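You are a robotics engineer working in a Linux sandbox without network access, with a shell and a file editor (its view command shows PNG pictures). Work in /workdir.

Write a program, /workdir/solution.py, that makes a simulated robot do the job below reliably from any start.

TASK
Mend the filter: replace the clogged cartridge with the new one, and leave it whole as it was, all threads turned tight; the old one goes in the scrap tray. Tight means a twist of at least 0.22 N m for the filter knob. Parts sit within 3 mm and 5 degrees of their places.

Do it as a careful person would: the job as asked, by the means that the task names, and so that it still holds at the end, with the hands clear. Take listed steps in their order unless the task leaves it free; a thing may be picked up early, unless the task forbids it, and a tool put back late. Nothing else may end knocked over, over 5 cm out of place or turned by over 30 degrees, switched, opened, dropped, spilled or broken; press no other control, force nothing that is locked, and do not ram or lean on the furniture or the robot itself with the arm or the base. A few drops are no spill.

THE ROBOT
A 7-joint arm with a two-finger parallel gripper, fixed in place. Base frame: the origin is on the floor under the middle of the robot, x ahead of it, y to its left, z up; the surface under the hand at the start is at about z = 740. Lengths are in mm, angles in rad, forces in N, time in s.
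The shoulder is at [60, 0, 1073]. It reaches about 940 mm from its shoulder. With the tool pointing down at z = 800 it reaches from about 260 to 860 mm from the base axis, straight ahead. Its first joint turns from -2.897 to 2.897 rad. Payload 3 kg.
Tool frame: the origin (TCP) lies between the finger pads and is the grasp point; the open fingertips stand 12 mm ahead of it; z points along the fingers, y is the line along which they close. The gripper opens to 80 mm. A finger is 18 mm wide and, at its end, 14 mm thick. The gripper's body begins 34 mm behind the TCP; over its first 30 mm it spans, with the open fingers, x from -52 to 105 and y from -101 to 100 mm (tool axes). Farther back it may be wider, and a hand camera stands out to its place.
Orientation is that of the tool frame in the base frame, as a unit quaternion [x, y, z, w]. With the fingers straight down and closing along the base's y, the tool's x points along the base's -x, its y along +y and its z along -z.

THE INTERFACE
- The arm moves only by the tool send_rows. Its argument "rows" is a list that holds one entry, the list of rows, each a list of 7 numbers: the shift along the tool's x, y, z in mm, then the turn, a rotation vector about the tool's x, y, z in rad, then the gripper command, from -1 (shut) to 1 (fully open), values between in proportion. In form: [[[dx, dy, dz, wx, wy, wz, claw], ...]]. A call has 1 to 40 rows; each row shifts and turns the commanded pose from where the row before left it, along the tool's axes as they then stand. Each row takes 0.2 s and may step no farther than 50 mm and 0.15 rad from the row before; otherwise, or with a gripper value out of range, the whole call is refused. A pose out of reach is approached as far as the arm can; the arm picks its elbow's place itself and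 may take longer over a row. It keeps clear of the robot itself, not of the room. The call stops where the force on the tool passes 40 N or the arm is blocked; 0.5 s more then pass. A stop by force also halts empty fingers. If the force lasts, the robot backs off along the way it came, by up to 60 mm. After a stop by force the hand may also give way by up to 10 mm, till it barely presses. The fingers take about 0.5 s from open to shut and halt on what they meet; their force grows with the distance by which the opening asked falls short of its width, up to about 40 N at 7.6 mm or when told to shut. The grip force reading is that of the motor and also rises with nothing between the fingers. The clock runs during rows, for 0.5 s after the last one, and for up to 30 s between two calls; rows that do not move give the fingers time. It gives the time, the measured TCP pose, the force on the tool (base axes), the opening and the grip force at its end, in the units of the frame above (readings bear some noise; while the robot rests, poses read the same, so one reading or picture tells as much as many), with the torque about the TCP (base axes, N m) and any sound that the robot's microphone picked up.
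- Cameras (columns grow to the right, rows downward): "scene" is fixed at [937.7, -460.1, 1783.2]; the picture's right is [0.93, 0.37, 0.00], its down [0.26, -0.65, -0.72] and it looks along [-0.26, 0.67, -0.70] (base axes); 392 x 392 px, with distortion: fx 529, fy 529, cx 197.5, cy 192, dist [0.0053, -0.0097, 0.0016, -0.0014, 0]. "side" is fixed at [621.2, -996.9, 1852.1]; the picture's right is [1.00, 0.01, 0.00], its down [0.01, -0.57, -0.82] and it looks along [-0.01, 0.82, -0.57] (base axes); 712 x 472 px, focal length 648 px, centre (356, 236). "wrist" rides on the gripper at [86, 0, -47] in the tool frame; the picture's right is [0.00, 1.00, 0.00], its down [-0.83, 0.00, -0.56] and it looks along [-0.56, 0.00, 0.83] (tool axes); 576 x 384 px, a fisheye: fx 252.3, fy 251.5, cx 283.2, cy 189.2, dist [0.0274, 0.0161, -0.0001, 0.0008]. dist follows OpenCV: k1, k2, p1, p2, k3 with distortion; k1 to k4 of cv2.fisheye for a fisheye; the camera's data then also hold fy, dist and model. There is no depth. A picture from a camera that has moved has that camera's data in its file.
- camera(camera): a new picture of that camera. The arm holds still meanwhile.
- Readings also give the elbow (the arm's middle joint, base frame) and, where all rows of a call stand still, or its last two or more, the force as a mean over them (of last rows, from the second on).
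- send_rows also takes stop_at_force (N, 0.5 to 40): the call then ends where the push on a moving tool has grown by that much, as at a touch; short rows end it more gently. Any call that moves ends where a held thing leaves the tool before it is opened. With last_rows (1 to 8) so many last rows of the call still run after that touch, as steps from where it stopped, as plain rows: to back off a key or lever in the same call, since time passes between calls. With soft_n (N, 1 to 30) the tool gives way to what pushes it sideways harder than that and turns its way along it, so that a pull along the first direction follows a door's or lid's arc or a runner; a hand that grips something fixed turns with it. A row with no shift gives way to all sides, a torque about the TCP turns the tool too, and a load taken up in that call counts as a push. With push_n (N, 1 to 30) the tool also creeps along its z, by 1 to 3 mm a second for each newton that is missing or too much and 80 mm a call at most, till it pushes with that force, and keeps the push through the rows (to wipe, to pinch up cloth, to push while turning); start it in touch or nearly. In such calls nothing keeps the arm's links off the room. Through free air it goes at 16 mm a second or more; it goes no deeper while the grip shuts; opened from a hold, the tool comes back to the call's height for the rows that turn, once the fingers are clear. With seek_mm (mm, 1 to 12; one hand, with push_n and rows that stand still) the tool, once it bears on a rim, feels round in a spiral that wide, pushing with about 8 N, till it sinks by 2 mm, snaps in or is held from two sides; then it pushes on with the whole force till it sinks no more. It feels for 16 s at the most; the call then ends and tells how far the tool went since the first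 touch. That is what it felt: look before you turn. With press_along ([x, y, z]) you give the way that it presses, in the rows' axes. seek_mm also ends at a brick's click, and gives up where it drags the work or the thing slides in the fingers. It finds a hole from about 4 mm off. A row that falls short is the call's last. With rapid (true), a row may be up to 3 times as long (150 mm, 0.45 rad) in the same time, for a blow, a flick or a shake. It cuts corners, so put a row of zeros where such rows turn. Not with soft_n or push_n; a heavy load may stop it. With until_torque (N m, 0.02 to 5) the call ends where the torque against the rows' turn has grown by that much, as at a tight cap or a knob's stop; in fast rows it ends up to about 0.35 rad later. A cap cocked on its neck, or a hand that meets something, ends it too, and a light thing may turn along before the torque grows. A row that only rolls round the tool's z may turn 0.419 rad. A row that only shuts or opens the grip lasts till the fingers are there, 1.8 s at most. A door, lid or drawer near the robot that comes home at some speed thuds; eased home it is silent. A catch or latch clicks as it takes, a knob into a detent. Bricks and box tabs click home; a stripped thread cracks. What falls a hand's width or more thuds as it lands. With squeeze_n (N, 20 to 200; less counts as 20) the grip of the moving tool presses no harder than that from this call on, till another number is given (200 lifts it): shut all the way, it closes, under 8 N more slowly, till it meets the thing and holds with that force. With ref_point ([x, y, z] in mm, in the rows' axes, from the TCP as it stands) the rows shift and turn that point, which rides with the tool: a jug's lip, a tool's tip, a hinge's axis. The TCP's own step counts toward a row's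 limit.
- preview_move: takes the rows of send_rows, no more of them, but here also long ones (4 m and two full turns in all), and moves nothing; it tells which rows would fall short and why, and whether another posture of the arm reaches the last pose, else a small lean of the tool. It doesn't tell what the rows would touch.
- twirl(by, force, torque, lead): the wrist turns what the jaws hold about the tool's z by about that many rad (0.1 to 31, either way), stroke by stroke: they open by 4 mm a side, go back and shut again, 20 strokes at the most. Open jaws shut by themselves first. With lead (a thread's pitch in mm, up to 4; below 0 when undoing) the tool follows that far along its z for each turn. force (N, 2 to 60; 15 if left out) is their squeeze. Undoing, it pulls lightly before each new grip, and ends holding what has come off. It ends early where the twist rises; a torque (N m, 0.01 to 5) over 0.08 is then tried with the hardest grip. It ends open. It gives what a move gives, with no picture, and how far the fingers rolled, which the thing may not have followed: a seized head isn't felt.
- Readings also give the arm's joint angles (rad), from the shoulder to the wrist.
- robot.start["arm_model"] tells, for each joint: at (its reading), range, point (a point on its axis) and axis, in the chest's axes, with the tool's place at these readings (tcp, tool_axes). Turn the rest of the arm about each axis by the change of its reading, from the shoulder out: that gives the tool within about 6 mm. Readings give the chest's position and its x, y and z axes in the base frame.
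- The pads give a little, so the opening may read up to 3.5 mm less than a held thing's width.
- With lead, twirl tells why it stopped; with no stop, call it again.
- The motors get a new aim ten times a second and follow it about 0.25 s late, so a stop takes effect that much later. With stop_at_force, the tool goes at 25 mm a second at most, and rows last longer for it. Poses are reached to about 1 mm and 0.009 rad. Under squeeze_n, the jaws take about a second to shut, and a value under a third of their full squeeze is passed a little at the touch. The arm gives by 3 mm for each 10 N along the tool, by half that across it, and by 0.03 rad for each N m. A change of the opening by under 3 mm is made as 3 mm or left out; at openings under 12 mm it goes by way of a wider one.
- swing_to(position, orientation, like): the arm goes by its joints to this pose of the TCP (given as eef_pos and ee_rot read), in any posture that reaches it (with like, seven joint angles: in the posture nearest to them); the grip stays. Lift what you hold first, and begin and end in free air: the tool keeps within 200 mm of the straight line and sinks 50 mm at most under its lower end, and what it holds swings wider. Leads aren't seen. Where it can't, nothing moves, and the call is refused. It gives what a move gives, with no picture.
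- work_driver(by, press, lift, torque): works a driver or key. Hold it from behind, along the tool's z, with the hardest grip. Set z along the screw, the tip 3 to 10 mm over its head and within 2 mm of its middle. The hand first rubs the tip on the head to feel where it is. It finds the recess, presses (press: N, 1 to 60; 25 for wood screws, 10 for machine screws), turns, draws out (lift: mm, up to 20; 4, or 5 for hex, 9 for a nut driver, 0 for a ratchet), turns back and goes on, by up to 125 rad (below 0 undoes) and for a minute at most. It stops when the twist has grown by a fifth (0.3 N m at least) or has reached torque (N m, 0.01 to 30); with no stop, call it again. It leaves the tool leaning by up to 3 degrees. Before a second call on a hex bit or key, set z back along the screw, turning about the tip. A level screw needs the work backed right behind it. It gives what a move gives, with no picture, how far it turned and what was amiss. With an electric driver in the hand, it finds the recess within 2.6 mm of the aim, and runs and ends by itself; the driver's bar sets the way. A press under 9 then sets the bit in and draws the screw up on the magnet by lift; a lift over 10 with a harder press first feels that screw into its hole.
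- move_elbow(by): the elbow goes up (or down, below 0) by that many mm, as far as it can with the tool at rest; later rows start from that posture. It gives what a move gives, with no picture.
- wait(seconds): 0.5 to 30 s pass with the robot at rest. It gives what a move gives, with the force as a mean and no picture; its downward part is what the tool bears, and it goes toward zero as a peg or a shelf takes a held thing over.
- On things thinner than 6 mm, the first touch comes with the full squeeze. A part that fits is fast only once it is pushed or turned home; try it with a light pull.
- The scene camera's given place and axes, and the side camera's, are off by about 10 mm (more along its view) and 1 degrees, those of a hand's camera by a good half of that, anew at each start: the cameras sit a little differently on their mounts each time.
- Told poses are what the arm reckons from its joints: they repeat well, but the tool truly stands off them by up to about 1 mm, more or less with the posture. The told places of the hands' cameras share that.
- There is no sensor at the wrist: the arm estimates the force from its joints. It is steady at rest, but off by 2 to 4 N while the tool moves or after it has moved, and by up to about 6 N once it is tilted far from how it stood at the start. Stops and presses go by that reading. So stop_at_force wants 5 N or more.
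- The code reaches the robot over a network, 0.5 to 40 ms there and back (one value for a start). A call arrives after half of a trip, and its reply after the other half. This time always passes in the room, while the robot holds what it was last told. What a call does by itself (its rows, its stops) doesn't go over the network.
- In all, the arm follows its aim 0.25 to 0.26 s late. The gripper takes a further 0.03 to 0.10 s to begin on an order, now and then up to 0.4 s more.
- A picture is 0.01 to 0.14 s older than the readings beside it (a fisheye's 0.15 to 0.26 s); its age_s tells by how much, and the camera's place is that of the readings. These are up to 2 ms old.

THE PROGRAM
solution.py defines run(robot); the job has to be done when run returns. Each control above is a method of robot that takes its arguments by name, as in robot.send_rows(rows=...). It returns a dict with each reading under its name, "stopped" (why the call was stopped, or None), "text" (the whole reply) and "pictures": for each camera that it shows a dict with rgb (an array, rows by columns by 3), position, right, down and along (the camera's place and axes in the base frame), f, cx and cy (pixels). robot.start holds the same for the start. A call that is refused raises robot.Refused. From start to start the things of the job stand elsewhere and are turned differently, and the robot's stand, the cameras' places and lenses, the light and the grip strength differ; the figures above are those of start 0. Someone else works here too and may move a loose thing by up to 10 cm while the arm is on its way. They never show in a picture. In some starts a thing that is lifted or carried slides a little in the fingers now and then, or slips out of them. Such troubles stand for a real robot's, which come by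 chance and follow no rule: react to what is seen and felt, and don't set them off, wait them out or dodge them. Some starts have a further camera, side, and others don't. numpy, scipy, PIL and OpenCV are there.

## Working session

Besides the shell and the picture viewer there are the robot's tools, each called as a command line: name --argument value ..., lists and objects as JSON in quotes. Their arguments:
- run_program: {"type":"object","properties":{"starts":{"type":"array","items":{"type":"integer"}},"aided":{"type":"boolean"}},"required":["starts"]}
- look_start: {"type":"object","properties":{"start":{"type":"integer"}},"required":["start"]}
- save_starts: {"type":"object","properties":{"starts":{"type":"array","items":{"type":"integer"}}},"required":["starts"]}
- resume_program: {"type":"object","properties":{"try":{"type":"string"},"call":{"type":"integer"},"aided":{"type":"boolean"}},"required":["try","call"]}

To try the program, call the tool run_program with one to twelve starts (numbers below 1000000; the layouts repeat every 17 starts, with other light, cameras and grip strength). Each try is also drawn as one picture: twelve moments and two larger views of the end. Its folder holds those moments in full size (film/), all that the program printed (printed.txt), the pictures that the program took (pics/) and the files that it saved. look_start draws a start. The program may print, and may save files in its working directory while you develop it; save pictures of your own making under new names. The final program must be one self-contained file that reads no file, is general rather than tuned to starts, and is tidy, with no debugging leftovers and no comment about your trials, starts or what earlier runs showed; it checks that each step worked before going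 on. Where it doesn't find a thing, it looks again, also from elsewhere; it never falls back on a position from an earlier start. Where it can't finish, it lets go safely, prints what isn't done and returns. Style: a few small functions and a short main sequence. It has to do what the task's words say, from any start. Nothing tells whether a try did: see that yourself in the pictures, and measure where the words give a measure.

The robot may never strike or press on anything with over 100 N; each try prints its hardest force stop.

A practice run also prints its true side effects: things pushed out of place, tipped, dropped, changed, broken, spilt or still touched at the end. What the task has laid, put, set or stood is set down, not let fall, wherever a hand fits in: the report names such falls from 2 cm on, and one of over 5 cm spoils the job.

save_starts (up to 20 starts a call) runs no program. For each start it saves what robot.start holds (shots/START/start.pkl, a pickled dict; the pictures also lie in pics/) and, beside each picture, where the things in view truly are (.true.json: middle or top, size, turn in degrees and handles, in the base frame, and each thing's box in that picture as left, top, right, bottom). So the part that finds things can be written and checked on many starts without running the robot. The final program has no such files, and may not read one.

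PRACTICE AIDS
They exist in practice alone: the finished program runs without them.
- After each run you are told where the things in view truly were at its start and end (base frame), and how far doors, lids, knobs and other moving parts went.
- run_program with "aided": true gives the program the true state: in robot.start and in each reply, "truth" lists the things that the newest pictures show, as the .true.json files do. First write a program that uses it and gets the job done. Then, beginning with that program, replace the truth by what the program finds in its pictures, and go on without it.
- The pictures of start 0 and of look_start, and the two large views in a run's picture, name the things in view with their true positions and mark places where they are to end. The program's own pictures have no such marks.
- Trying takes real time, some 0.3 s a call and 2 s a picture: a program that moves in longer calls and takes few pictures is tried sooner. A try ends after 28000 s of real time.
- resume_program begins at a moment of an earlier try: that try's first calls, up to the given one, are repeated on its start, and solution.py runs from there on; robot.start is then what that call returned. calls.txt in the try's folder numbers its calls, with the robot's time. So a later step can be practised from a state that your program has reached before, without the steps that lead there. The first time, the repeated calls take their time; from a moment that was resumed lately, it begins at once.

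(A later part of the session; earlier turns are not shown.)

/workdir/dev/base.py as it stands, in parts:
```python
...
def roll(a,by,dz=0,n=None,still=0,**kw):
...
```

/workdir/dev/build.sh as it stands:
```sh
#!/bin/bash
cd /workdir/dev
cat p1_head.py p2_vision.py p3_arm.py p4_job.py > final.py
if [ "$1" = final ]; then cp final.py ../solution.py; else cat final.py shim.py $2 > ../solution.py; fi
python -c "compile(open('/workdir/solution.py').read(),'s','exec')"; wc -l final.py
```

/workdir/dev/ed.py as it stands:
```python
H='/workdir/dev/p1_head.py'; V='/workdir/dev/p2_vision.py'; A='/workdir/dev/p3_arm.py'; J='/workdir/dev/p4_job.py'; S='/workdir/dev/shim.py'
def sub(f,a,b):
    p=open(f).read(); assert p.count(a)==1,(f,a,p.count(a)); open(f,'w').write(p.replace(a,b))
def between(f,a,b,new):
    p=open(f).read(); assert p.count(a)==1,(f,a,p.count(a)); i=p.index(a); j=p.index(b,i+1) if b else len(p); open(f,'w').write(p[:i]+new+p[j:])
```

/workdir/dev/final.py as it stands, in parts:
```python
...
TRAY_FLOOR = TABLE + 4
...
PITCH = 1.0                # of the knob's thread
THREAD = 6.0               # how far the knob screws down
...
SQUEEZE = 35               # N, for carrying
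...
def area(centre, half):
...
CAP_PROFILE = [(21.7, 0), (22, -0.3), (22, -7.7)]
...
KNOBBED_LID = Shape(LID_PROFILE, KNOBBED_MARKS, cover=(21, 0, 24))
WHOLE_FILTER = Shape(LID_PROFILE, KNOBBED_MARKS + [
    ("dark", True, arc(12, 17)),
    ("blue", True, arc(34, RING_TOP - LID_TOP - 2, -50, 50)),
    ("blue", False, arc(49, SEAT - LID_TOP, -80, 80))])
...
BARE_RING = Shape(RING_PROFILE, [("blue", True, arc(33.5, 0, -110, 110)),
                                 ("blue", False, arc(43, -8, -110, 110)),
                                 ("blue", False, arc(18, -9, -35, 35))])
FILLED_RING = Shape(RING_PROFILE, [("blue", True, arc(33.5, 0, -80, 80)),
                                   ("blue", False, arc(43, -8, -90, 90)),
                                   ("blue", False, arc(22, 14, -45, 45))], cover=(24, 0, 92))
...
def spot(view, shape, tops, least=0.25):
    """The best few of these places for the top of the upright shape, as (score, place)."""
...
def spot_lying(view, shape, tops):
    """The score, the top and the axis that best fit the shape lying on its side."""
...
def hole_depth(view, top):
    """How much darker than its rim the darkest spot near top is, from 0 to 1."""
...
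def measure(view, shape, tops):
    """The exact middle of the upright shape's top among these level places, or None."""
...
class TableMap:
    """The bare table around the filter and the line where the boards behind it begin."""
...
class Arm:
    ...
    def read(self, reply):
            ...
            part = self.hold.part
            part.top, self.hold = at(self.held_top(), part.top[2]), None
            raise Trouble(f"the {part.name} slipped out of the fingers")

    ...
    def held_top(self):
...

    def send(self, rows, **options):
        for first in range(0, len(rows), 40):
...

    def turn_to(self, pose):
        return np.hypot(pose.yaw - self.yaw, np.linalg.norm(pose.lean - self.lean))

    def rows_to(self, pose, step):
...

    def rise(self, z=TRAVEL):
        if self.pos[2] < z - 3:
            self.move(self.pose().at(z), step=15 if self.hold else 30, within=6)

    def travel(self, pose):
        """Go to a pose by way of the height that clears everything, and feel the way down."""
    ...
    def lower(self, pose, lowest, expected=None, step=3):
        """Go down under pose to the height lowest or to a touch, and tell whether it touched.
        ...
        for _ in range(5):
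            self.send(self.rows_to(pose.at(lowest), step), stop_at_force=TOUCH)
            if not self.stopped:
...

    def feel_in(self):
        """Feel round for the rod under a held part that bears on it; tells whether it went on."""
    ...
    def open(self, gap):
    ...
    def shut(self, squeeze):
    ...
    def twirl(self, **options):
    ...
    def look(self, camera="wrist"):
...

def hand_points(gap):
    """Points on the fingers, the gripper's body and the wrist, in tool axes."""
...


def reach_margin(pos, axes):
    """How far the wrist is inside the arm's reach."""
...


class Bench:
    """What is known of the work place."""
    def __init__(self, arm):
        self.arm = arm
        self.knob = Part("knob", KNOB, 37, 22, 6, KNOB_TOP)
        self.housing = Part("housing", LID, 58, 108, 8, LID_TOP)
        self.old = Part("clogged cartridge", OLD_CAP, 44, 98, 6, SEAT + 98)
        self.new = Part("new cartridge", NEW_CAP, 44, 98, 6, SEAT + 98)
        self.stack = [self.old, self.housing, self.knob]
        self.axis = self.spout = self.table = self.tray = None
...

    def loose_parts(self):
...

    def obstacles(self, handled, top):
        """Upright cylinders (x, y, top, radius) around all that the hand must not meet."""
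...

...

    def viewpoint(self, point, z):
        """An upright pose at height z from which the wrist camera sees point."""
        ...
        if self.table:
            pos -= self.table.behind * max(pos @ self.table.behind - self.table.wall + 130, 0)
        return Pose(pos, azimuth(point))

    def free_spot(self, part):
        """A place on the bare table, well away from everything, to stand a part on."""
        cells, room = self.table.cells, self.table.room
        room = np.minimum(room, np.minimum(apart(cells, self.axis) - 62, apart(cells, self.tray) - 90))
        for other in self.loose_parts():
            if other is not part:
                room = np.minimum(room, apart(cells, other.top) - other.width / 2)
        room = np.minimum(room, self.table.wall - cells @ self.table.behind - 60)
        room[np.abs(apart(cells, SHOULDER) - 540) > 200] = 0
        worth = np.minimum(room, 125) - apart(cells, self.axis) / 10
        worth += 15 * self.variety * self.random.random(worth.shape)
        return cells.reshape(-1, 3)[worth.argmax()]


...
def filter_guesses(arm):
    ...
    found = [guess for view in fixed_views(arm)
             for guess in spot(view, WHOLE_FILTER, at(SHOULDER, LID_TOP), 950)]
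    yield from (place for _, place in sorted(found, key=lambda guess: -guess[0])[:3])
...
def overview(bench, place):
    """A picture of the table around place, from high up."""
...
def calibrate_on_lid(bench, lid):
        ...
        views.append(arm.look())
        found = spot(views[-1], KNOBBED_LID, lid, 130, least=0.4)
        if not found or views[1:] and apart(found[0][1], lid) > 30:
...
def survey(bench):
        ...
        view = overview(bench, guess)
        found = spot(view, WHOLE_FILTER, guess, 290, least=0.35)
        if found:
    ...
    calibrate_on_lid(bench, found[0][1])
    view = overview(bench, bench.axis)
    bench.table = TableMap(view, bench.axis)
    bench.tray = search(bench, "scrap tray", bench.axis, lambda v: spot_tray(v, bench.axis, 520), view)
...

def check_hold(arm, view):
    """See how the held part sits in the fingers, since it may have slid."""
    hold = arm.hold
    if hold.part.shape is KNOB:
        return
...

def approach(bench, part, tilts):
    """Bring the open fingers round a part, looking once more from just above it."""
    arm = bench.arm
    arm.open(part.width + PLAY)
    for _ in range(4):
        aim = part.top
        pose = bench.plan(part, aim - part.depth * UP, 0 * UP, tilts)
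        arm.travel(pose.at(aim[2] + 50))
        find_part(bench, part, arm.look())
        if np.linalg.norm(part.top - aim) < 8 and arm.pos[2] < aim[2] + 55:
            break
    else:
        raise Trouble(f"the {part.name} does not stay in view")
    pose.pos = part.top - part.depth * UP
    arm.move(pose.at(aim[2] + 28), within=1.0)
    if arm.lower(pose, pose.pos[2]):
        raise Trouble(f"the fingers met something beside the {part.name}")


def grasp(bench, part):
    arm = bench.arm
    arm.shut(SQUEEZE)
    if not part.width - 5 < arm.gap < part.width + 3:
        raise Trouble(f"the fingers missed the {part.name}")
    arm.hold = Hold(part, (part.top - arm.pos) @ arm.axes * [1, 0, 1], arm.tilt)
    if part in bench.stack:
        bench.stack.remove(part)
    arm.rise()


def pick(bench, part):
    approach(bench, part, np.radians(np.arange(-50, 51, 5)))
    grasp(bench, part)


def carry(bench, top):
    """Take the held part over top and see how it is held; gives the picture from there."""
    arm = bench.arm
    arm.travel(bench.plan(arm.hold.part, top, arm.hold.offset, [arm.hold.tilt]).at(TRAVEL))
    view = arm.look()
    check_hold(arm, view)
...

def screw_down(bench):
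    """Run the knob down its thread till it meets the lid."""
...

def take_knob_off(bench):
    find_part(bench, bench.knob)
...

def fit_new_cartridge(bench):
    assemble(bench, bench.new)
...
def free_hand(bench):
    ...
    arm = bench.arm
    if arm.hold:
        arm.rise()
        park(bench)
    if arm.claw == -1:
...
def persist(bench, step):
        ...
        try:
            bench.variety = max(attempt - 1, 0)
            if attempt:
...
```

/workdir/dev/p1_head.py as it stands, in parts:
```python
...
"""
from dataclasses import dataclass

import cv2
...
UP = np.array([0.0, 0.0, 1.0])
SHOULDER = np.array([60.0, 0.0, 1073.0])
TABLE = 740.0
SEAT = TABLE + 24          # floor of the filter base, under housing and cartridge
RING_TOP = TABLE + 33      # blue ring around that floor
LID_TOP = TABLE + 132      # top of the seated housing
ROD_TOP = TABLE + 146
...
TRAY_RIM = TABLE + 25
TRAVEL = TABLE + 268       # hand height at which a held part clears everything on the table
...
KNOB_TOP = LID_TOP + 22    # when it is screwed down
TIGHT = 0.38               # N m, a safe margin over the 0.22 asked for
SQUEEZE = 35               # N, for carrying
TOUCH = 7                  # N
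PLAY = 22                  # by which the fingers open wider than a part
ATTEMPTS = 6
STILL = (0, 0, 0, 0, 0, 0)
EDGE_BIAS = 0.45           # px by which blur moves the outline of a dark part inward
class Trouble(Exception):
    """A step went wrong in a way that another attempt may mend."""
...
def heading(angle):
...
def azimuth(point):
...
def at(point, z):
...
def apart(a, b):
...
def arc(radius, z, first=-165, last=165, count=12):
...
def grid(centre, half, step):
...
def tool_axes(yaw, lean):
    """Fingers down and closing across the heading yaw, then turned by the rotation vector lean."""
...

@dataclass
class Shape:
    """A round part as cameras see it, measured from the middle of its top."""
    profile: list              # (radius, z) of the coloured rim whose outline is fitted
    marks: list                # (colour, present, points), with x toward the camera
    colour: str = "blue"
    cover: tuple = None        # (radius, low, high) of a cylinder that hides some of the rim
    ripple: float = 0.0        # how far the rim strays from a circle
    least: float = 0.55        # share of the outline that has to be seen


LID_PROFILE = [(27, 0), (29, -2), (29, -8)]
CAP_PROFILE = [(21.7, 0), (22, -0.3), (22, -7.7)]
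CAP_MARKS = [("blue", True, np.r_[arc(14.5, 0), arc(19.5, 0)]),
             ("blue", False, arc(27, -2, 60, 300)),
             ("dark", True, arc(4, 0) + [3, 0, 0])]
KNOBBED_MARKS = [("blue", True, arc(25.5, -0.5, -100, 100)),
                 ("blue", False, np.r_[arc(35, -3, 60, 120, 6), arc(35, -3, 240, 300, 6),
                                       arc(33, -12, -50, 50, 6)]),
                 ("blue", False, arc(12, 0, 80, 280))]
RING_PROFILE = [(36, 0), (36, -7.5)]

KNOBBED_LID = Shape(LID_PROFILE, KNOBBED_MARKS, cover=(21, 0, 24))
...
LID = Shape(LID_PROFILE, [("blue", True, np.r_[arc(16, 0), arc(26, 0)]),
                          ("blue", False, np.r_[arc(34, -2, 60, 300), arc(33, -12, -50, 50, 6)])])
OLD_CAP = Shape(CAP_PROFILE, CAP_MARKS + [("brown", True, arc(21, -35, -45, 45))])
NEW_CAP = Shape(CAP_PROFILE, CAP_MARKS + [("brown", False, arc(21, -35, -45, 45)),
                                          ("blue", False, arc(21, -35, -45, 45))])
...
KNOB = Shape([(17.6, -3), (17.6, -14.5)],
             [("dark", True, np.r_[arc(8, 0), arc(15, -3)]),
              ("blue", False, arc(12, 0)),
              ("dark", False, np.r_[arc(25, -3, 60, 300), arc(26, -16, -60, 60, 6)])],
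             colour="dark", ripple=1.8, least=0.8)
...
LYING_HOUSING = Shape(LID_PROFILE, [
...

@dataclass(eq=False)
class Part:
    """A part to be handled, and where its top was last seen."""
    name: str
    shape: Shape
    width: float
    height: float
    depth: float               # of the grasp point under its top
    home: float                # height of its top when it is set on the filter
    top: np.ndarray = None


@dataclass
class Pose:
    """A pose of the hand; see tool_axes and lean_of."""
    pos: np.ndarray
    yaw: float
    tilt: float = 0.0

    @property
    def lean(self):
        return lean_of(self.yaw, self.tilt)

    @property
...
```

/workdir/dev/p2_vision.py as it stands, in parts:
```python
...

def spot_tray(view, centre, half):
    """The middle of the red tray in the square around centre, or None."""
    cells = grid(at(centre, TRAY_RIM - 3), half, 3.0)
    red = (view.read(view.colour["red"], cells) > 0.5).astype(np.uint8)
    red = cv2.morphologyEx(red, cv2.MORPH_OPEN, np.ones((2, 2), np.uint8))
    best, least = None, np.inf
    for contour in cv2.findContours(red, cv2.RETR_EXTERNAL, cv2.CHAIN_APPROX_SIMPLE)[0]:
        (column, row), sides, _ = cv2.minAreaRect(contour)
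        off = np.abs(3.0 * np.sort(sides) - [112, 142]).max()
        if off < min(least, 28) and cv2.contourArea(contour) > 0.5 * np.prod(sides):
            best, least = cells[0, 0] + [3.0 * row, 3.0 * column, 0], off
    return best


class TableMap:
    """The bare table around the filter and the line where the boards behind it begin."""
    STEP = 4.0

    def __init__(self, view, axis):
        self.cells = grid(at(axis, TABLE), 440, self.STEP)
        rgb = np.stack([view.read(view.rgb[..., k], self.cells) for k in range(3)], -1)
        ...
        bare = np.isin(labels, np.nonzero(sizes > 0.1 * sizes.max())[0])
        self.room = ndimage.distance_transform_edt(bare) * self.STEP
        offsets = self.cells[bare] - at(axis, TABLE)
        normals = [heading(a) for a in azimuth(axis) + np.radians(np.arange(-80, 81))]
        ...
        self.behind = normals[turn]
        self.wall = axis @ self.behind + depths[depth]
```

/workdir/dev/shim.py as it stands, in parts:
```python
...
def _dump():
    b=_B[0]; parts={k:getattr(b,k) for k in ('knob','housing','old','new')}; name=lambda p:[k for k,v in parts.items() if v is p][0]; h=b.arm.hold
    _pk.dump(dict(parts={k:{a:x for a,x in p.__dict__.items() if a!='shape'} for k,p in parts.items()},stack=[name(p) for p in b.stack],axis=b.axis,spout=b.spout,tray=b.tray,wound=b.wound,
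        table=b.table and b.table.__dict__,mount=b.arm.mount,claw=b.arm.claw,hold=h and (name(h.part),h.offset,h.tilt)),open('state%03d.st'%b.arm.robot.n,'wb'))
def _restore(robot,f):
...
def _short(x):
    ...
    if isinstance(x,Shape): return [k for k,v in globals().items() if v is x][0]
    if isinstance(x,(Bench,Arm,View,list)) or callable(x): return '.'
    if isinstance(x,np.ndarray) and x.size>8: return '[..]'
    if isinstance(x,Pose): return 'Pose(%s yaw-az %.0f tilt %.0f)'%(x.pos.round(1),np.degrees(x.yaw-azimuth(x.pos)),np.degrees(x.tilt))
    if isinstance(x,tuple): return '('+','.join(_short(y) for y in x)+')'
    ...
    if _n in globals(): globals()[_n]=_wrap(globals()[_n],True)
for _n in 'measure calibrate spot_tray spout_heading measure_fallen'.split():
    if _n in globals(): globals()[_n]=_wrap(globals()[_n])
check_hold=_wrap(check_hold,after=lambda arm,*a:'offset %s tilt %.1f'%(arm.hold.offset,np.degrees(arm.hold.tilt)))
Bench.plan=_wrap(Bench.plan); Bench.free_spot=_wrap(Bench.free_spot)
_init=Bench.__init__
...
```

View /workdir/dev/v.png

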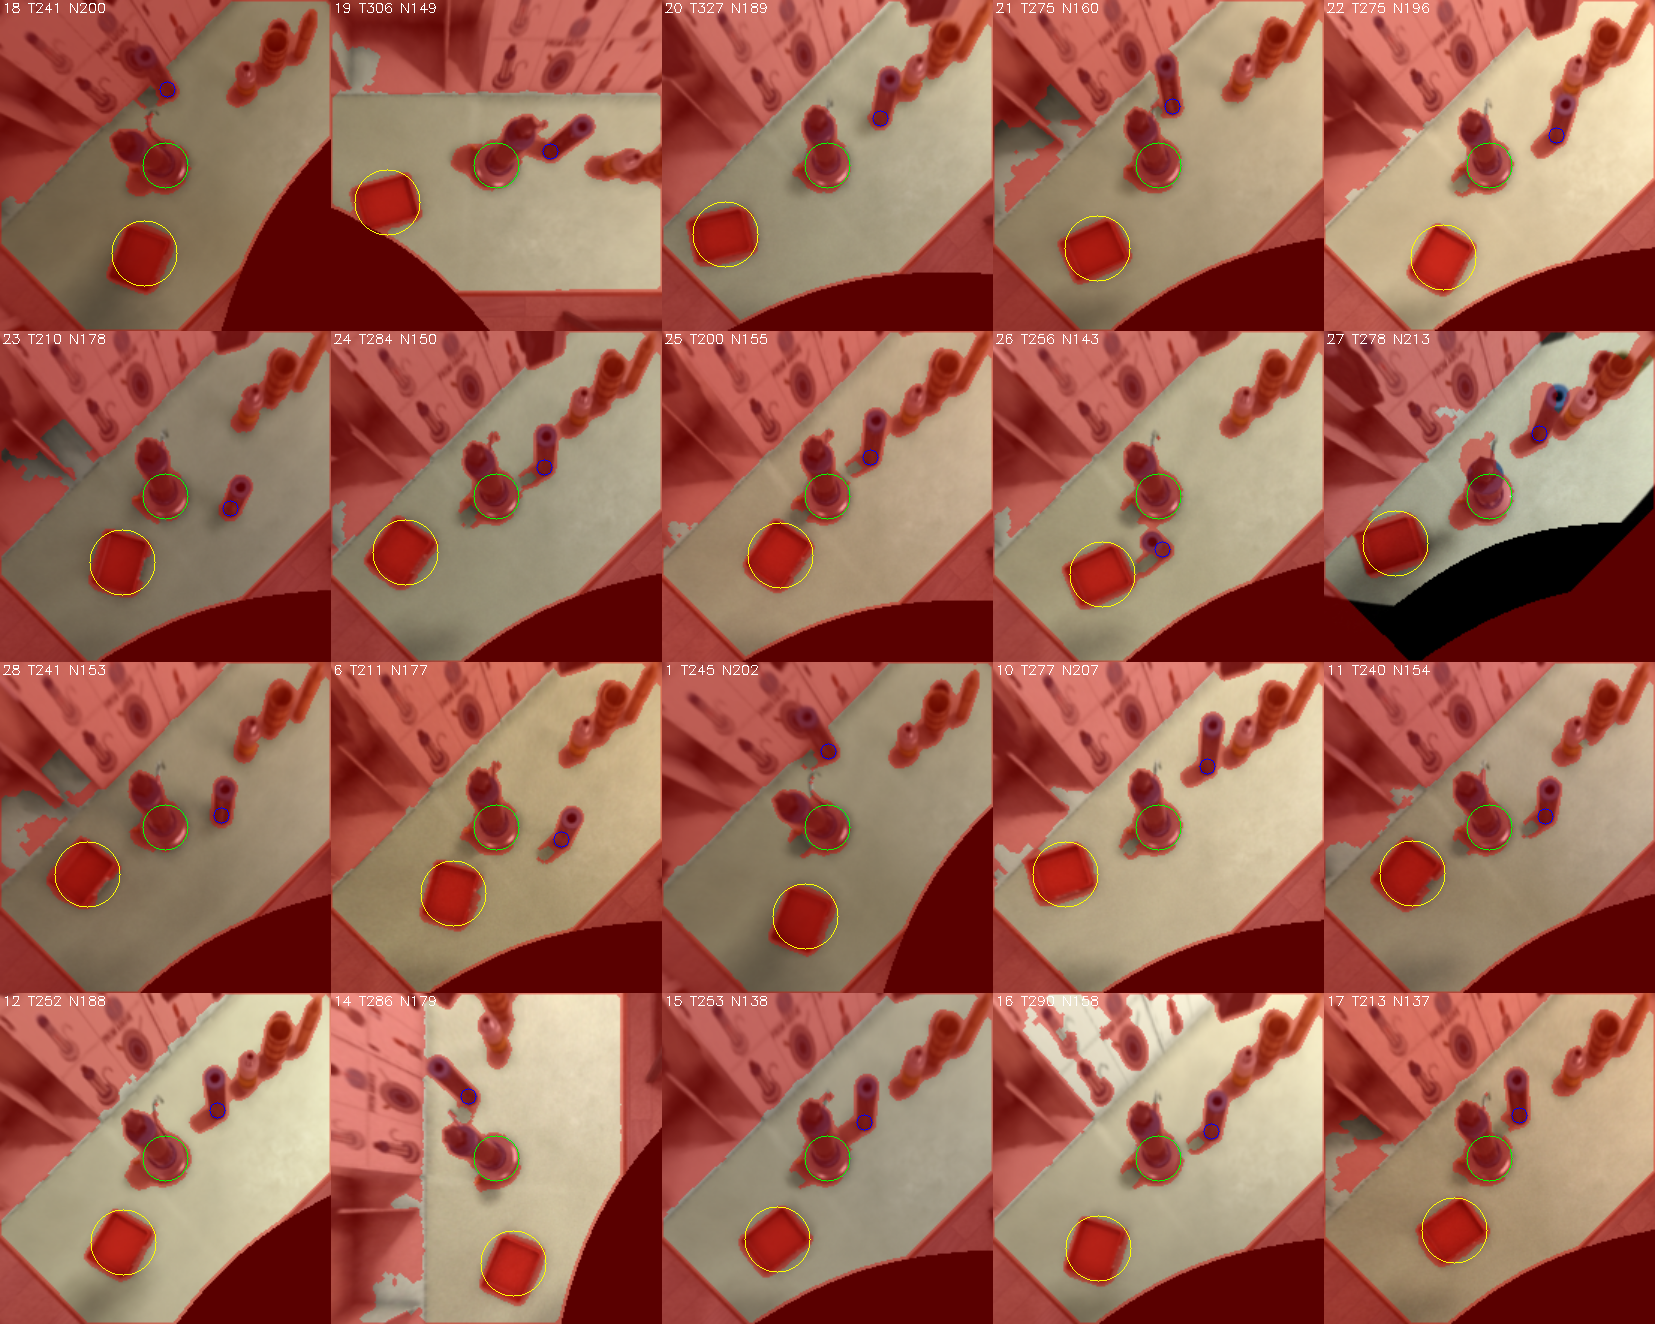

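```bash
cd /workdir/dev && mkdir -p bak && cp p?_*.py shim.py bak/ && cat > e1.py <<'E'
from ed import *
sub(H,'''SQUEEZE = 35               # N, for carrying
''','''SQUEEZE = 25               # N, for carrying
''')
sub(H,'''ATTEMPTS = 6
''','''CLEAR = 15                 # by which a carried part passes over things
CLUTTER = 100              # height allowed for unknown things on the table
ATTEMPTS = 10
''')
between(H,'@dataclass(eq=False)\nclass Part:','@dataclass\nclass Pose:','''@dataclass(eq=False)
class Part:
    """A part to be handled, with its top and the direction of its axis as last seen."""
    name: str
    shape: Shape
    lying: Shape
    width: float
    height: float
    depth: float               # of the grasp point under its top
    home: float                # height of its top when it is set on the filter
    top: np.ndarray = None
    up: np.ndarray = field(default_factory=UP.copy)

    @property
    def upright(self):
        return self.up[2] > 0.9

    @property
    def middle(self):
        return self.top - self.up * self.height / 2


''')
sub(H,'import dataclass\n','import dataclass, field\n')
between(H,'@dataclass\nclass Hold:',None,'''@dataclass
class Hold:
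    """A part in the hand."""
    part: Part
    offset: np.ndarray         # of its top, in tool axes
    tilt: float                # of the hand, at which the part is upright
    turn: float = 0.0          # from there to the tilt at which the part is to be set down

    def points(self):
        """Points on the part, in tool axes."""
        radius, height = self.part.width / 2, self.part.height
        points = np.concatenate([arc(r, z) for r in (radius, radius / 2)
                                 for z in (0, -height / 2, -height)])
        return self.offset + points @ Pose(UP, 0.0, self.tilt).axes

    def resting(self, floor, yaw):
        """The pose of the hand in which the part rests on the point floor."""
        pose = Pose(floor, yaw, self.tilt + self.turn)
        points = self.points() @ pose.axes.T
        pose.pos = floor - at(points.mean(0), points[:, 2].min())
        return pose
''')

between(V,'def spot_tray(','class TableMap','''def spot_tray(view, centre, half):
    """Points all round the rim of the red tray in the square around centre, or None."""
    cells = grid(at(centre, TRAY_RIM - 3), half, 3.0)
    red = (view.read(view.colour["red"], cells) > 0.5).astype(np.uint8)
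    red = cv2.morphologyEx(red, cv2.MORPH_OPEN, np.ones((2, 2), np.uint8))
    rim, least = None, np.inf
    for contour in cv2.findContours(red, cv2.RETR_EXTERNAL, cv2.CHAIN_APPROX_SIMPLE)[0]:
        box = cv2.minAreaRect(contour)
        off = np.abs(3.0 * np.sort(box[1]) - [112, 142]).max()
        if off < min(least, 28) and cv2.contourArea(contour) > 0.5 * np.prod(box[1]):
            corners = cells[0, 0] + np.c_[3.0 * cv2.boxPoints(box)[:, ::-1], np.full(4, 3.0)]
            rim = np.linspace(corners, np.roll(corners, 1, 0), 10, endpoint=False).reshape(-1, 3)
            least = off
    return rim


''')
sub(V,'''    """The bare table around the filter and the line where the boards behind it begin."""
    STEP = 4.0

    def __init__(self, view, axis):
''','''    """The table around the filter: how far each cell is from clutter, and the line where the
    boards behind it begin. What the known cylinders (place, radius, top) hide is no clutter."""
    STEP = 4.0

    def __init__(self, view, axis, known=()):
''')
sub(V,'''        self.room = ndimage.distance_transform_edt(bare) * self.STEP
        offsets''','''        offsets''')
sub(V,'''        self.wall = axis @ self.behind + depths[depth]
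''','''        self.wall = axis @ self.behind + depths[depth]
        for place, radius, top in known:
            foot = at(place, 0)
            hidden = behind(self.cells.reshape(-1, 3) - foot, view.pos - foot, radius, TABLE, top)
            bare |= hidden.reshape(bare.shape)
        self.room = ndimage.distance_transform_edt(bare & (self.before(self.cells) > 0)) * self.STEP

    def before(self, points):
        """How far points are in front of the boards' foot."""
        return self.wall - points @ self.behind

    def room_at(self, points):
        return sample(self.room, (points - self.cells[0, 0])[..., 1::-1] / self.STEP, 0.0)
''')

between(A,'    def turn_to(self','    def rise(','''    def rows_through(self, poses, step):
        """Rows that lead straight from each pose to the next."""
        pos, yaw, lean, axes, rows = self.pos, self.yaw, self.lean, self.axes, []
        for pose in poses:
            shift, spin, swing = pose.pos - pos, pose.yaw - yaw, pose.lean - lean
            turn = np.hypot(spin, np.linalg.norm(swing))
            count = int(np.ceil(max(np.linalg.norm(shift) / step, turn / 0.1, 1)))
            for share in np.arange(1, count + 1) / count:
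                after = tool_axes(yaw + share * spin, lean + share * swing)
                rows.append([*(shift @ axes / count),
                             *Rotation.from_matrix(axes.T @ after).as_rotvec()])
                axes = after
            pos, yaw, lean = pose.pos, pose.yaw, pose.lean
        return rows

    def turn_to(self, pose):
        return np.hypot(pose.yaw - self.yaw, np.linalg.norm(pose.lean - self.lean))

    def move(self, pose, via=(), within=3.0):
        """Go to a pose through free air."""
        for _ in range(3):
            self.send(self.rows_through([*via, pose], 15 if self.hold else 30) + [STILL] * 3)
            error, via = np.linalg.norm(pose.pos - self.pos) + 60 * self.turn_to(pose), ()
            if error < within or self.stopped:
                break
        if error > 8:
            raise Trouble(f"the arm fell short of a pose ({self.stopped or 'out of reach'})")

''')
sub(A,'self.move(self.pose().at(z), step=15 if self.hold else 30, within=6)','self.move(self.pose().at(z), within=6)')
sub(A,'self.send(self.rows_to(pose.at(lowest), step), stop_at_force=TOUCH)','self.send(self.rows_through([pose.at(lowest)], step), stop_at_force=TOUCH)')
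between(A,'def hand_points(gap):','def reach_margin','''BODY = np.concatenate([
    [(x, y, z) for x in (-32, -11, 11, 32) for y in np.linspace(-101, 101, 11) for z in (-34, -64)],
    [(x, y, z) for x, z in ((-53, -45), (-53, -70), (50, -45), (70, -45), (97, -50), (110, -69))
     for y in (-24, 0, 24)],
    arc(70, -130), arc(100, -207)])


def hand_points(gap):
    """Points on the fingers, the gripper's body, its camera and the wrist, in tool axes."""
    return np.r_[[(x, side * (gap / 2 + out), z) for x in (-9, 9) for side in (-1, 1)
                  for out, z in ((0, 12), (14, 12), (22, -8), (34, -26))], BODY]


def above_table(pose):
    """Whether the hand in this pose keeps off the table."""
    return pose.pos[2] > TABLE + 15 and (pose.pos[2] + BODY @ pose.axes[2]).min() > TABLE + 3


def grips(part, tilts):
    """The ways to grasp a part, as (cost, pose, hold). A fallen part is to be turned toward
    upright as far as the table lets the hand go, or else just to be laid in the open."""
    yaws = azimuth(part.top) + TURNS
    if abs(part.up[2]) < 0.9:
        along = np.arctan2(part.up[1], part.up[0]) + np.pi * np.arange(-3, 4)
        yaws = along[(along >= yaws[0]) & (along <= yaws[-1])]
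    depths = [part.depth] + ([] if part.upright else [part.height / 2, part.height - 4])
    for depth, yaw, tilt in product(depths, yaws, tilts):
        pose = Pose(part.top - depth * part.up, yaw, tilt)
        fallen = np.arctan2(-part.up @ heading(yaw), part.up[2])
        hold = Hold(part, depth * part.up @ pose.axes, tilt - fallen)
        if not above_table(pose) or hold.points()[:, 2].min() < -32:
            continue
        for most in np.radians([90, 80, 0]):
            hold.turn = fallen - np.clip(fallen, -most, most)
            if part.upright or above_table(hold.resting(at(part.top, TABLE), yaw)):
                break
        yield strain(tilt) + strain(hold.tilt + hold.turn) + 4 * abs(hold.turn), pose, hold


def strain(tilt):
    """The cost of tilting the hand; its camera's side is the more bulky."""
    return (abs(tilt) + tilt ** 2 / 2) * (1.2 if tilt > 0 else 0.8)


''')
sub(H,'from dataclasses import dataclass, field\n','from dataclasses import dataclass, field\nfrom itertools import product\n')
sub(H,'STILL = (0','''TURNS = np.radians(np.arange(-100, 196, 10))    # of the hand, that the wrist's range allows
TILTS = np.radians(np.arange(-50, 51, 5))
STILL = (0''')
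sub(A,'''        self.knob = Part("knob", KNOB, 37, 22, 6, KNOB_TOP)
        self.housing = Part("housing", LID, 58, 108, 8, LID_TOP)
        self.old = Part("clogged cartridge", OLD_CAP, 44, 98, 6, SEAT + 98)
        self.new = Part("new cartridge", NEW_CAP, 44, 98, 6, SEAT + 98)
''','''        self.knob = Part("knob", KNOB, LYING_KNOB, 37, 22, 6, KNOB_TOP)
        self.housing = Part("housing", LID, LYING_HOUSING, 58, 108, 8, LID_TOP)
        self.old = Part("clogged cartridge", OLD_CAP, LYING_OLD, 44, 98, 6, SEAT + 98)
        self.new = Part("new cartridge", NEW_CAP, LYING_NEW, 44, 98, 6, SEAT + 98)
''')
between(A,'    def obstacles(self','    def viewpoint','''    def obstacles(self, handled):
        """Upright cylinders (x, y, top, radius) around all known things but the handled part."""
        posts = [(*at(self.axis, RING_TOP), 62), (*at(self.axis, ROD_TOP), 4)]
        posts += [(*at(self.axis + r * self.spout, TABLE + z + 7), 9) for r, z in SPOUT]
        posts += [(*point, 3) for point in self.tray]
        for part in self.stack + self.loose_parts():
            top = at(self.axis, part.home) if part in self.stack else part.top
            ends = np.linspace(top, top - part.height * part.up, 3)
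            ends[:, 2] += 0 if part.upright else part.width / 2
            posts += [(*end, part.width / 2) for end in ends if part is not handled]
        return np.array(posts)

    def choose(self, part, options):
        """Of the options (cost, pose, ...) the one that leaves the hand most at ease.
        Only where nothing else fits may it overhang clutter, or a board that leans away."""
        posts, hand = self.obstacles(part), hand_points(part.width + PLAY)
        best, least = None, np.inf
        for cost, pose, *rest in options:
            axes, others = pose.axes, posts[apart(posts, pose.pos) > 15]
            points = pose.pos + hand @ axes.T
            gaps = np.maximum(apart(points[:, None], others) - others[:, 3],
                              points[:, 2:] - others[:, 2])
            before, above = self.table.before(points), points[:, 2] - TABLE
            room = min(gaps.min(), (before + 0.5 * above).min(),
                       *(reach_margin(at(pose.pos, z), axes) + 10 for z in (pose.pos[2], TRAVEL)))
            cluttered = (self.table.room_at(points) < 8) & (above < CLUTTER)
            cost += (max(18 - room, 0) / 8 + np.clip(10 - before.min(), 0, 30) / 10
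                     + cluttered.sum() / 8 + abs(pose.yaw - azimuth(pose.pos)) / 8
                     + self.random.random() * self.variety)
            if room > 5 and cost < least:
                best, least = (pose, *rest), cost
        if best is None:
            raise Trouble(f"there is no room for the hand with the {part.name}")
        return best

    def low_way(self, goal):
        """Poses that take the held part over goal, no higher than it takes to clear everything,
        so that it would not fall far."""
        arm, start = self.arm, self.arm.pose()
        posts = self.obstacles(arm.hold.part)
        load = np.r_[arm.hold.points(), hand_points(arm.gap)]
        count = int(max(apart(start.pos, goal.pos) / 14, arm.turn_to(goal) / 0.09)) + 2
        ends = [np.r_[at(pose.pos, 0), pose.yaw, pose.tilt] for pose in (start, goal)]
        way, heights = [Pose(x[:3], *x[3:]) for x in np.linspace(*ends, count)], []
        for pose in way:
            points = pose.pos + load @ pose.axes.T
            over = apart(points[:, None], posts) < posts[:, 3] + CLEAR
            ground = np.max([np.where(over, posts[:, 2], TABLE).max(1),
                             TABLE + CLUTTER * (self.table.room_at(points) < CLEAR),
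                             TABLE + 2 * (CLEAR - self.table.before(points))], 0)
            heights.append(min((ground + CLEAR - points[:, 2]).max(), TRAVEL))
        heights = ndimage.maximum_filter1d(heights, 3)
        return [pose.at(z) for pose, z in zip(way, heights)]

''')
sub(A,'max(pos @ self.table.behind - self.table.wall + 130, 0)','max(130 - self.table.before(pos), 0)')
between(A,'    def free_spot(',None,'''    def free_spot(self, part):
        """A near place on the bare table, with room for the hand all round, to stand a part on."""
        cells, posts = self.table.cells, self.obstacles(part)
        room = np.min([self.table.room, self.table.before(cells) - 60,
                       apart(cells, self.tray.mean(0)) - 70,
                       (apart(cells[:, :, None], posts) - posts[:, 3]).min(-1)], 0)
        room[np.abs(apart(cells, SHOULDER) - 540) > 200] = 0
        worth = np.minimum(room, 110) - (apart(cells, self.axis) + apart(cells, self.arm.pos)) / 20
        worth += 15 * self.variety * self.random.random(worth.shape)
        return cells.reshape(-1, 3)[worth.argmax()]
''')
E
python e1.py; grep -n "def lean_axes" -A3 p1_head.py; cat t8.py; cat ../runs/015_start23/printed.txt | head; ls ../runs/016_start0 | head -5
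```

```text
107:def lean_axes(pose):
108-    """Axes of a part whose pose is (x, y, z of its top's middle, lean about x, lean about y)."""
109-    return Rotation.from_rotvec([pose[3], pose[4], 0.0]).as_matrix()
110-
exec(open('/workdir/dev/t0.py').read())
from multiprocessing import Pool
def one(a):
    f,shape,z,L,drop,name=a; v=ld(f); t=time.time()
    s,top,up=spot_lying(v,globals()[shape],area(at(drop,z),300))
    mid=top-up*L/2 if s else None
    return f[14:],round(s,2),mid,s and round(np.degrees(np.arctan2(up[1],up[0])),1),v.T.get(name),v.pos.round(),round(time.time()-t,1)
jobs=[]
for run,n,shape,z,L,drop,name in(('014_start6',125,'LYING_HOUSING',769,108,(898,-103),'clear filter housing'),('014_start23',96,'LYING_NEW',762,98,(741,54),'cartridge'),('014_start19',111,'LYING_NEW',762,98,(648,-558),'cartridge')):
    jobs+=[(f,shape,z,L,drop,name) for f in sorted(glob.glob(f'/workdir/runs/{run}/c[0-9]*.pkl')) if int(f[-7:-4])>n][:6]
with Pool(8) as p:
    for r in p.map(one,jobs): print(*r)
368.8 [741.1, 54.7, 813.0] 66.5 None
[('cartridge', [741.0, 55.0, 789.0], 0), ('clear filter housing', [787.0, -106.0, 794.0], 0)]
370.6 [741.3, 55.2, 813.2] 44.1 None
372.2 [741.7, 54.4, 906.3] 21.0 stopped in row 7: the held thing left the tool; the commanded pose is now the measured one
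[('cartridge', [741.0, 54.0, 789.0], 0), ('clear filter housing', [787.0, -106.0, 794.0], 0)]
378.1 [744.4, 55.4, 850.0] 0.0 stopped in row 27: the force on the tool passed its limit at 42 N (the readings are from after the stop); the commanded pose is now the measured one
[('cartridge', [741.0, 54.0, 789.0], 0), ('clear filter housing', [787.0, -106.0, 794.0], 0)]
calls.txt
film
film.png
pics
printed.txt
```

```bash
cd /workdir/dev && cat > e2.py <<'E'
from ed import *
sub(A,'15 if self.hold else 30','12 if self.hold else 30')
between(A,'def grips(part, tilts):','def strain','''def grips(part, tilts):
    """The ways to grasp a part, as (cost, pose, hold). A fallen part is to be turned toward
    upright as far as the table lets the hand go, or else just to be laid in the open."""
    yaws = azimuth(part.top) + TURNS
    if abs(part.up[2]) < 0.9:
        along = np.arctan2(part.up[1], part.up[0]) + np.pi * np.arange(-3, 4)
        yaws = along[(along >= yaws[0]) & (along <= yaws[-1])]
    depths = [part.depth] + ([] if part.upright else [part.height / 2, part.height - 4])
    for depth, yaw, tilt in product(depths, yaws, tilts):
        pose = Pose(part.top - depth * part.up, yaw, tilt)
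        fallen = np.arctan2(-part.up @ heading(yaw), part.up[2])
        hold = Hold(part, depth * part.up @ pose.axes, tilt - fallen)
        if not above_table(pose) or hold.points()[:, 2].min() < -32:
            continue
        for most in np.radians([90, 80, 0]):
            hold.turn = fallen - np.clip(fallen, -most, most)
            if part.upright or above_table(hold.resting(at(part.top, TABLE), yaw)):
                break
        yield strain(tilt) + strain(hold.tilt + hold.turn) + 4 * abs(hold.turn), pose, hold


''')
sub(A,'''        heights = ndimage.maximum_filter1d(heights, 3)
        return [pose.at(z) for pose, z in zip(way, heights)]
''','''        heights[-1] = max(heights[-1], goal.pos[2] + CLEAR)
        return [pose.at(z) for pose, z in zip(way, ndimage.maximum_filter1d(heights, 3))]
''')
sub(J,'spot(view, WHOLE_FILTER, at(SHOULDER, LID_TOP), 950)]','spot(view, WHOLE_FILTER, area(at(SHOULDER, LID_TOP), 950))]')
sub(J,'spot(views[-1], KNOBBED_LID, lid, 130, least=0.4)','spot(views[-1], KNOBBED_LID, area(lid, 130), least=0.4)')
sub(J,'spot(view, WHOLE_FILTER, guess, 290, least=0.35)','spot(view, WHOLE_FILTER, area(guess, 290), least=0.35)')
between(J,'''    view = overview(bench, bench.axis)
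''','def check_hold','''    view, axis, new = overview(bench, bench.axis), bench.axis, bench.new
    places = area(at(axis, TABLE + new.height), 380)
    bench.tray = search(bench, "scrap tray", axis, lambda v: spot_tray(v, axis, 520), view)
    new.top = search(bench, new.name, axis, lambda v: measure(v, new.shape, places), view)
    bench.table = TableMap(view, axis, [(axis, 80, KNOB_TOP), (new.top, 34, new.top[2]),
                                        (bench.tray.mean(0), 100, TRAY_RIM)])


def glance(bench, view):
    """Note where the view shows the tray and the standing parts, as they may have been moved."""
    for part in bench.loose_parts():
        top = measure(view, part.shape, area(part.top, 110)) if part.upright else None
        part.top = part.top if top is None else top
    rim = None if bench.tray is None else spot_tray(view, bench.tray.mean(0), 220)
    bench.tray = bench.tray if rim is None else rim


def search(bench, name, centre, find, view=None):
    """What find gives for the view at hand, or else for views from over and around centre."""
    found = view and find(view)
    for far, angle in [(0, 0), *product((170, 340), (np.pi, 1.7, -1.7, 2.4, -2.4))]:
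        if found is None:
            place = centre + far * heading(azimuth(centre) + angle)
            bench.arm.travel(bench.viewpoint(place, TRAVEL + (40 if far else 0)))
            view = bench.arm.look()
            found = find(view)
            if not bench.arm.hold:
                glance(bench, view)
    if found is None:
        raise Trouble(f"the {name} is not to be seen")
    return found


def find_filter(bench, view):
    """Note where the open filter's axis now is."""
    shape, z = [(BARE_RING, RING_TOP), (FILLED_RING, RING_TOP), (LID, LID_TOP)][len(bench.stack)]
    places = area(at(bench.axis, z), 130)
    bench.axis = search(bench, "filter", bench.axis, lambda v: measure(v, shape, places), view)


def spot_on_rod(bench, part, view):
    """The top and the axis of a part that the view shows on the rod, or None."""
    shape, z = (KNOBBED_LID, LID_TOP) if part is bench.knob else (part.shape, part.home)
    axis = measure(view, shape, area(at(bench.axis, z), 130))
    if axis is None:
        return None
    bench.axis = axis
    bench.stack += [] if part in bench.stack else [part]
    return at(axis, part.home), UP


def spot_on_table(bench, part, view):
    """The top and the axis of a part that the view shows standing or lying, or None."""
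    places = area(at(view.pos, TABLE), 330)
    places = places[bench.table.before(places) > 10]
    top = measure(view, part.shape, places + part.height * UP)
    if top is not None:
        flipped = part is bench.knob and hole_depth(view, top) > 0.3
        return (at(top, TABLE), -UP) if flipped else (top, UP)
    places = places + part.width / 2 * UP
    for x, y, z, radius in bench.obstacles(part):
        if radius > 15:
            places = places[~behind(places - (x, y, 0), view.pos - (x, y, 0), radius, TABLE, z)]
    score, top, up = spot_lying(view, part.lying, places)
    if score < 0.3:
        return None
    foot = top - part.height * up
    if part.shape.profile is CAP_PROFILE and (top + foot - 2 * part.top + 500 * part.up) @ up < 0:
        return foot, -up       # a cartridge's ends look alike, but it topples with its top outward
    return top, up


def find_part(bench, part, view=None):
    """Note where the part now is, how it lies, and whether it is on the rod."""
    centre = bench.axis if part in bench.stack else part.middle

    def find(view):
        found = spot_on_rod(bench, part, view) if apart(centre, bench.axis) < 40 else None
        return found if found or part in bench.stack else spot_on_table(bench, part, view)

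    part.top, part.up = search(bench, part.name, centre, find, view)


''')
sub(J,'if hold.part.shape is KNOB:','if hold.part.shape is KNOB or hold.turn:')
between(J,'def approach(','def screw_down','''def approach(bench, part, tilts):
    """Bring the open fingers round a part, after a close look; gives the hold that they will get."""
    arm = bench.arm
    arm.open(part.width + PLAY)
    for _ in range(4):
        aim, upright = part.top, part.upright
        if upright:
            pose, hold = bench.choose(part, grips(part, tilts))
        lookout = pose.at(aim[2] + 50) if upright else bench.viewpoint(part.middle, TABLE + 190)
        arm.travel(lookout)
        find_part(bench, part, arm.look())
        if np.linalg.norm(part.top - aim) < 8 and arm.pos[2] < lookout.pos[2] + 5:
            break
    else:
        raise Trouble(f"the {part.name} does not stay in view")
    if upright:
        pose.pos = part.top - part.depth * UP
    else:
        pose, hold = bench.choose(part, grips(part, tilts))
        arm.travel(pose.at(pose.pos[2] + 55))
    arm.move(pose.at(pose.pos[2] + 35), within=1.0)
    if arm.lower(pose, pose.pos[2]) and arm.pos[2] > pose.pos[2] + 4:
        raise Trouble(f"the fingers met something beside the {part.name}")
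    return hold


def grasp(bench, hold):
    arm, part = bench.arm, hold.part
    arm.shut(SQUEEZE)
    if not part.width - 6 < arm.gap < part.width + 3:
        raise Trouble(f"the fingers missed the {part.name}")
    hold.offset = (part.top - arm.pos) @ arm.axes * [1, 0, 1]
    hold.tilt = arm.tilt if part.upright else hold.tilt
    arm.hold = hold
    if part in bench.stack:
        bench.stack.remove(part)


def pick(bench, part):
    """Take a part upright into the hand; one that has fallen over is first stood up."""
    for _ in range(6):
        grasp(bench, approach(bench, part, TILTS))
        if part.upright:
            return
        park(bench)
        find_part(bench, part)
    raise Trouble(f"the {part.name} does not stay upright")


def carry(bench, floor):
    """Take the held part over the point floor and see how it is held; gives the picture."""
    arm = bench.arm
    poses = [arm.hold.resting(floor, yaw) for yaw in azimuth(floor) + TURNS]
    goal, = bench.choose(arm.hold.part, [(arm.turn_to(pose) / 6, pose) for pose in poses])
    *via, end = bench.low_way(goal)
    arm.move(end, via)
    view = arm.look()
    check_hold(arm, view)
    return view


def release(arm):
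    part = arm.hold.part
    part.top, part.up = arm.held_top(), arm.held_up()
    arm.open(part.width + PLAY)
    arm.move(arm.pose().at(arm.pos[2] + 45), within=6)


def stand(bench, floor):
    """Set the held part down on the point floor, over which it hangs, and let go."""
    arm, part = bench.arm, bench.arm.hold.part
    pose = arm.hold.resting(floor, arm.yaw)
    arm.move(pose.at(max(arm.pos[2], pose.pos[2] + 10)))
    if not arm.lower(pose, pose.pos[2] - 15, pose.pos[2]) or arm.pos[2] > pose.pos[2] + 12:
        raise Trouble(f"the {part.name} did not come to rest where it should")
    release(arm)


def park(bench):
    floor = bench.free_spot(bench.arm.hold.part)
    carry(bench, floor)
    stand(bench, floor)


def put_on_rod(bench):
    """Lower the held part over the rod as far as it goes by its weight, and let go."""
    arm, part = bench.arm, bench.arm.hold.part
    seat = part.home - part.height
    for _ in range(4):
        aim = bench.axis
        find_filter(bench, carry(bench, at(aim, seat)))
        if apart(bench.axis, aim) < 8 and apart(arm.held_top(), aim) < 15:
            break
    else:
        raise Trouble("the filter does not stay in view")
    pose = arm.hold.resting(at(bench.axis, seat), arm.yaw)
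    arm.move(pose.at(pose.pos[2] + ROD_TOP + 10 - seat), within=0.8)
    for _ in range(3):
        arm.lower(pose, pose.pos[2] - 6, pose.pos[2])
        if arm.held_top()[2] > part.home + 3:
            check_hold(arm, arm.look())
        if arm.held_top()[2] < part.home + 3:
            break
        if arm.feel_in() and part is bench.knob and arm.held_top()[2] < part.home + 10:
            break
        pose.pos = at(arm.pos, pose.pos[2])
    else:
        raise Trouble(f"the {part.name} does not go down on the rod")
    release(arm)


def assemble(bench, part):
    """Fetch a part, put it on the rod, and see that it is there."""
    find_part(bench, part)
    pick(bench, part)
    put_on_rod(bench)
    find_part(bench, part)
    if part not in bench.stack:
        raise Trouble(f"the {part.name} is not on the rod")


def unscrew(bench):
    """Undo the knob and keep hold of it."""
    arm, knob = bench.arm, bench.knob
    hold = approach(bench, knob, [0.0])
    for _ in range(4):
        arm.twirl(by=-25, lead=-PITCH)
        if "come off" in arm.stopped:
            break
    else:
        raise Trouble("the knob does not come off")
    knob.top, knob.home, bench.wound = arm.pos + knob.depth * UP, KNOB_TOP + THREAD, 0.0
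    grasp(bench, hold)


''')
between(J,'def take_knob_off','def fit_new_cartridge','''def take_off(bench, part):
    """See to it that a part of the filter stands on the table."""
    find_part(bench, part)
    if part is bench.knob and part in bench.stack:
        unscrew(bench)
    elif part in bench.stack or not part.upright:
        pick(bench, part)
    if bench.arm.hold:
        park(bench)


def take_knob_off(bench):
    take_off(bench, bench.knob)


def take_housing_off(bench):
    take_off(bench, bench.housing)


def scrap_old_cartridge(bench):
    find_part(bench, bench.old)
    if apart(bench.old.middle, bench.tray.mean(0)) < 30:
        return
    pick(bench, bench.old)
    for _ in range(4):
        aim = bench.tray.mean(0)
        view = carry(bench, aim)
        bench.tray = search(bench, "scrap tray", aim, lambda v: spot_tray(v, aim, 300), view)
        if apart(bench.arm.held_top(), bench.tray.mean(0)) < 15:
            return stand(bench, at(bench.tray.mean(0), TRAY_FLOOR))
    raise Trouble("the scrap tray does not stay in view")


''')
sub(J,'''    if arm.hold:
        arm.rise()
        park(bench)''','''    if arm.hold:
        park(bench)''')
sub(J,'bench.variety = max(attempt - 1, 0)','bench.variety = 0.7 * (attempt > 1)')
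sub(A,'''            part.top, self.hold = at(self.held_top(), part.top[2]), None
''','''            part.top, part.up = at(self.held_top(), TABLE + part.height), self.held_up()
            self.hold = None
''')
sub(A,'''    def send(self, rows''','''    def held_up(self):
        fallen = self.tilt - self.hold.tilt
        return UP if abs(fallen) < 0.3 else np.cos(fallen) * UP - np.sin(fallen) * heading(self.yaw)

    def send(self, rows''')
sub(S,"if k not in","if k not in") if False else None
sub(S,"parts={k:{a:x for a,x in p.__dict__.items() if a!='shape'} for k,p in parts.items()}","parts={k:{a:x for a,x in p.__dict__.items() if a not in('shape','lying')} for k,p in parts.items()}")
sub(S,"(name(h.part),h.offset,h.tilt))","(name(h.part),h.offset,h.tilt,h.turn))")
sub(S,"Bench.plan=_wrap(Bench.plan); ","Bench.choose=_wrap(Bench.choose); Bench.low_way=_wrap(Bench.low_way,after=lambda b,g:''); ")
sub(S,"'measure calibrate spot_tray spout_heading measure_fallen'","'calibrate spot_tray spout_heading spot_on_rod spot_on_table spot_lying hole_depth find_filter'")
sub(S,"""    if isinstance(x,(Bench,Arm,View,list)) or callable(x): return '.'
    if isinstance(x,np.ndarray) and x.size>8: return '[..]'
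""","""    if isinstance(x,list) and x and isinstance(x[0],Pose): return ' '.join('%.0f'%(p.pos[2]-740) for p in x)
    if isinstance(x,Hold): return 'Hold(%s %s tilt %.0f turn %.0f)'%(x.part.name,x.offset.round(1),np.degrees(x.tilt),np.degrees(x.turn))
    if isinstance(x,(Bench,Arm,View,list)) or callable(x) or hasattr(x,'gi_frame'): return '.'
    if isinstance(x,np.ndarray) and x.shape==(40,3): return 'rim%s'%x.mean(0).round(1)
    if isinstance(x,np.ndarray) and x.size>8: return '[..]'
""")
sub(S,"check_hold=_wrap(","find_filter=_wrap(find_filter.__wrapped__,after=lambda b,*a:b.axis)\ncheck_hold=_wrap(")
E
python e2.py && ./build.sh && python -m pyflakes final.py; awk 'length>102' final.py
```

```text
1200 final.py
        pos -= heading(azimuth(pos)) * (apart(pos, SHOULDER) - np.clip(apart(pos, SHOULDER), 330, 775))
python3.13: No module named pyflakes
```

```bash
cd /workdir/dev && export OMP_NUM_THREADS=1 && nproc && cat > t10.py <<'E'
exec(open('/workdir/dev/t0.py').read())
from multiprocessing import Pool
def one(f):
    v=ld(f); k=v.TT.get('filter knob')
    if not k or v.d['pic'].get('model')!='fisheye' or k['centre'][2]>765 or v.d['gap']<40: return
    c=np.array(k['centre']); top=measure(v,KNOB,area(at(c,762),60))
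    return f[14:],k['tilt'],(v.pos-c).round(),None if top is None else (top-c)[:2].round(1),None if top is None else round(hole_depth(v,top),2)
fs=sorted(glob.glob('/workdir/runs/01[34]*/c[0-9]*.pkl'))
with Pool(8) as p: R=[r for r in p.map(one,fs) if r]
for r in R:
    if r[1]>5 or (r[4] or 0)>0.15: print(*r)
up=[r for r in R if r[1]<5]
print(len(up),sum(r[3] is None for r in up)); print([(r[0],r[2]) for r in up if r[3] is None and np.hypot(*r[2][:2])<250][:20])
E
python t10.py
```

```text
1
014_start20/c052.pkl 0 [-27. 145. 219.] [-1.6 -0.8] 0.16
339 241
[('013_start1/c054.pkl', array([ -4., 113., 306.])), ('013_start1/c058.pkl', array([-26., 131., 219.])), ('013_start1/c075.pkl', array([ -4., 113., 305.])), ('013_start1/c079.pkl', array([-27., 131., 209.])), ('013_start1/c094.pkl', array([125.,  66., 306.])), ('013_start1/c098.pkl', array([183., 121., 186.])), ('013_start1/c105.pkl', array([-27., 133., 304.])), ('013_start1/c117.pkl', array([ -5., 113., 233.])), ('013_start1/c132.pkl', array([-26., 132., 306.])), ('013_start1/c144.pkl', array([ -6., 112., 234.])), ('013_start10/c055.pkl', array([-20., 148., 308.])), ('013_start10/c058.pkl', array([-20., 148., 221.])), ('013_start10/c074.pkl', array([-20., 148., 308.])), ('013_start10/c077.pkl', array([-20., 149., 212.])), ('013_start10/c092.pkl', array([102.,  33., 308.])), ('013_start10/c096.pkl', array([133.,  35., 172.])), ('013_start10/c102.pkl', array([-27., 145., 292.])), ('013_start10/c112.pkl', array([-21., 149., 237.])), ('013_start10/c127.pkl', array([-21., 149., 308.])), ('013_start10/c136.pkl', array([-21., 150., 237.]))]
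```

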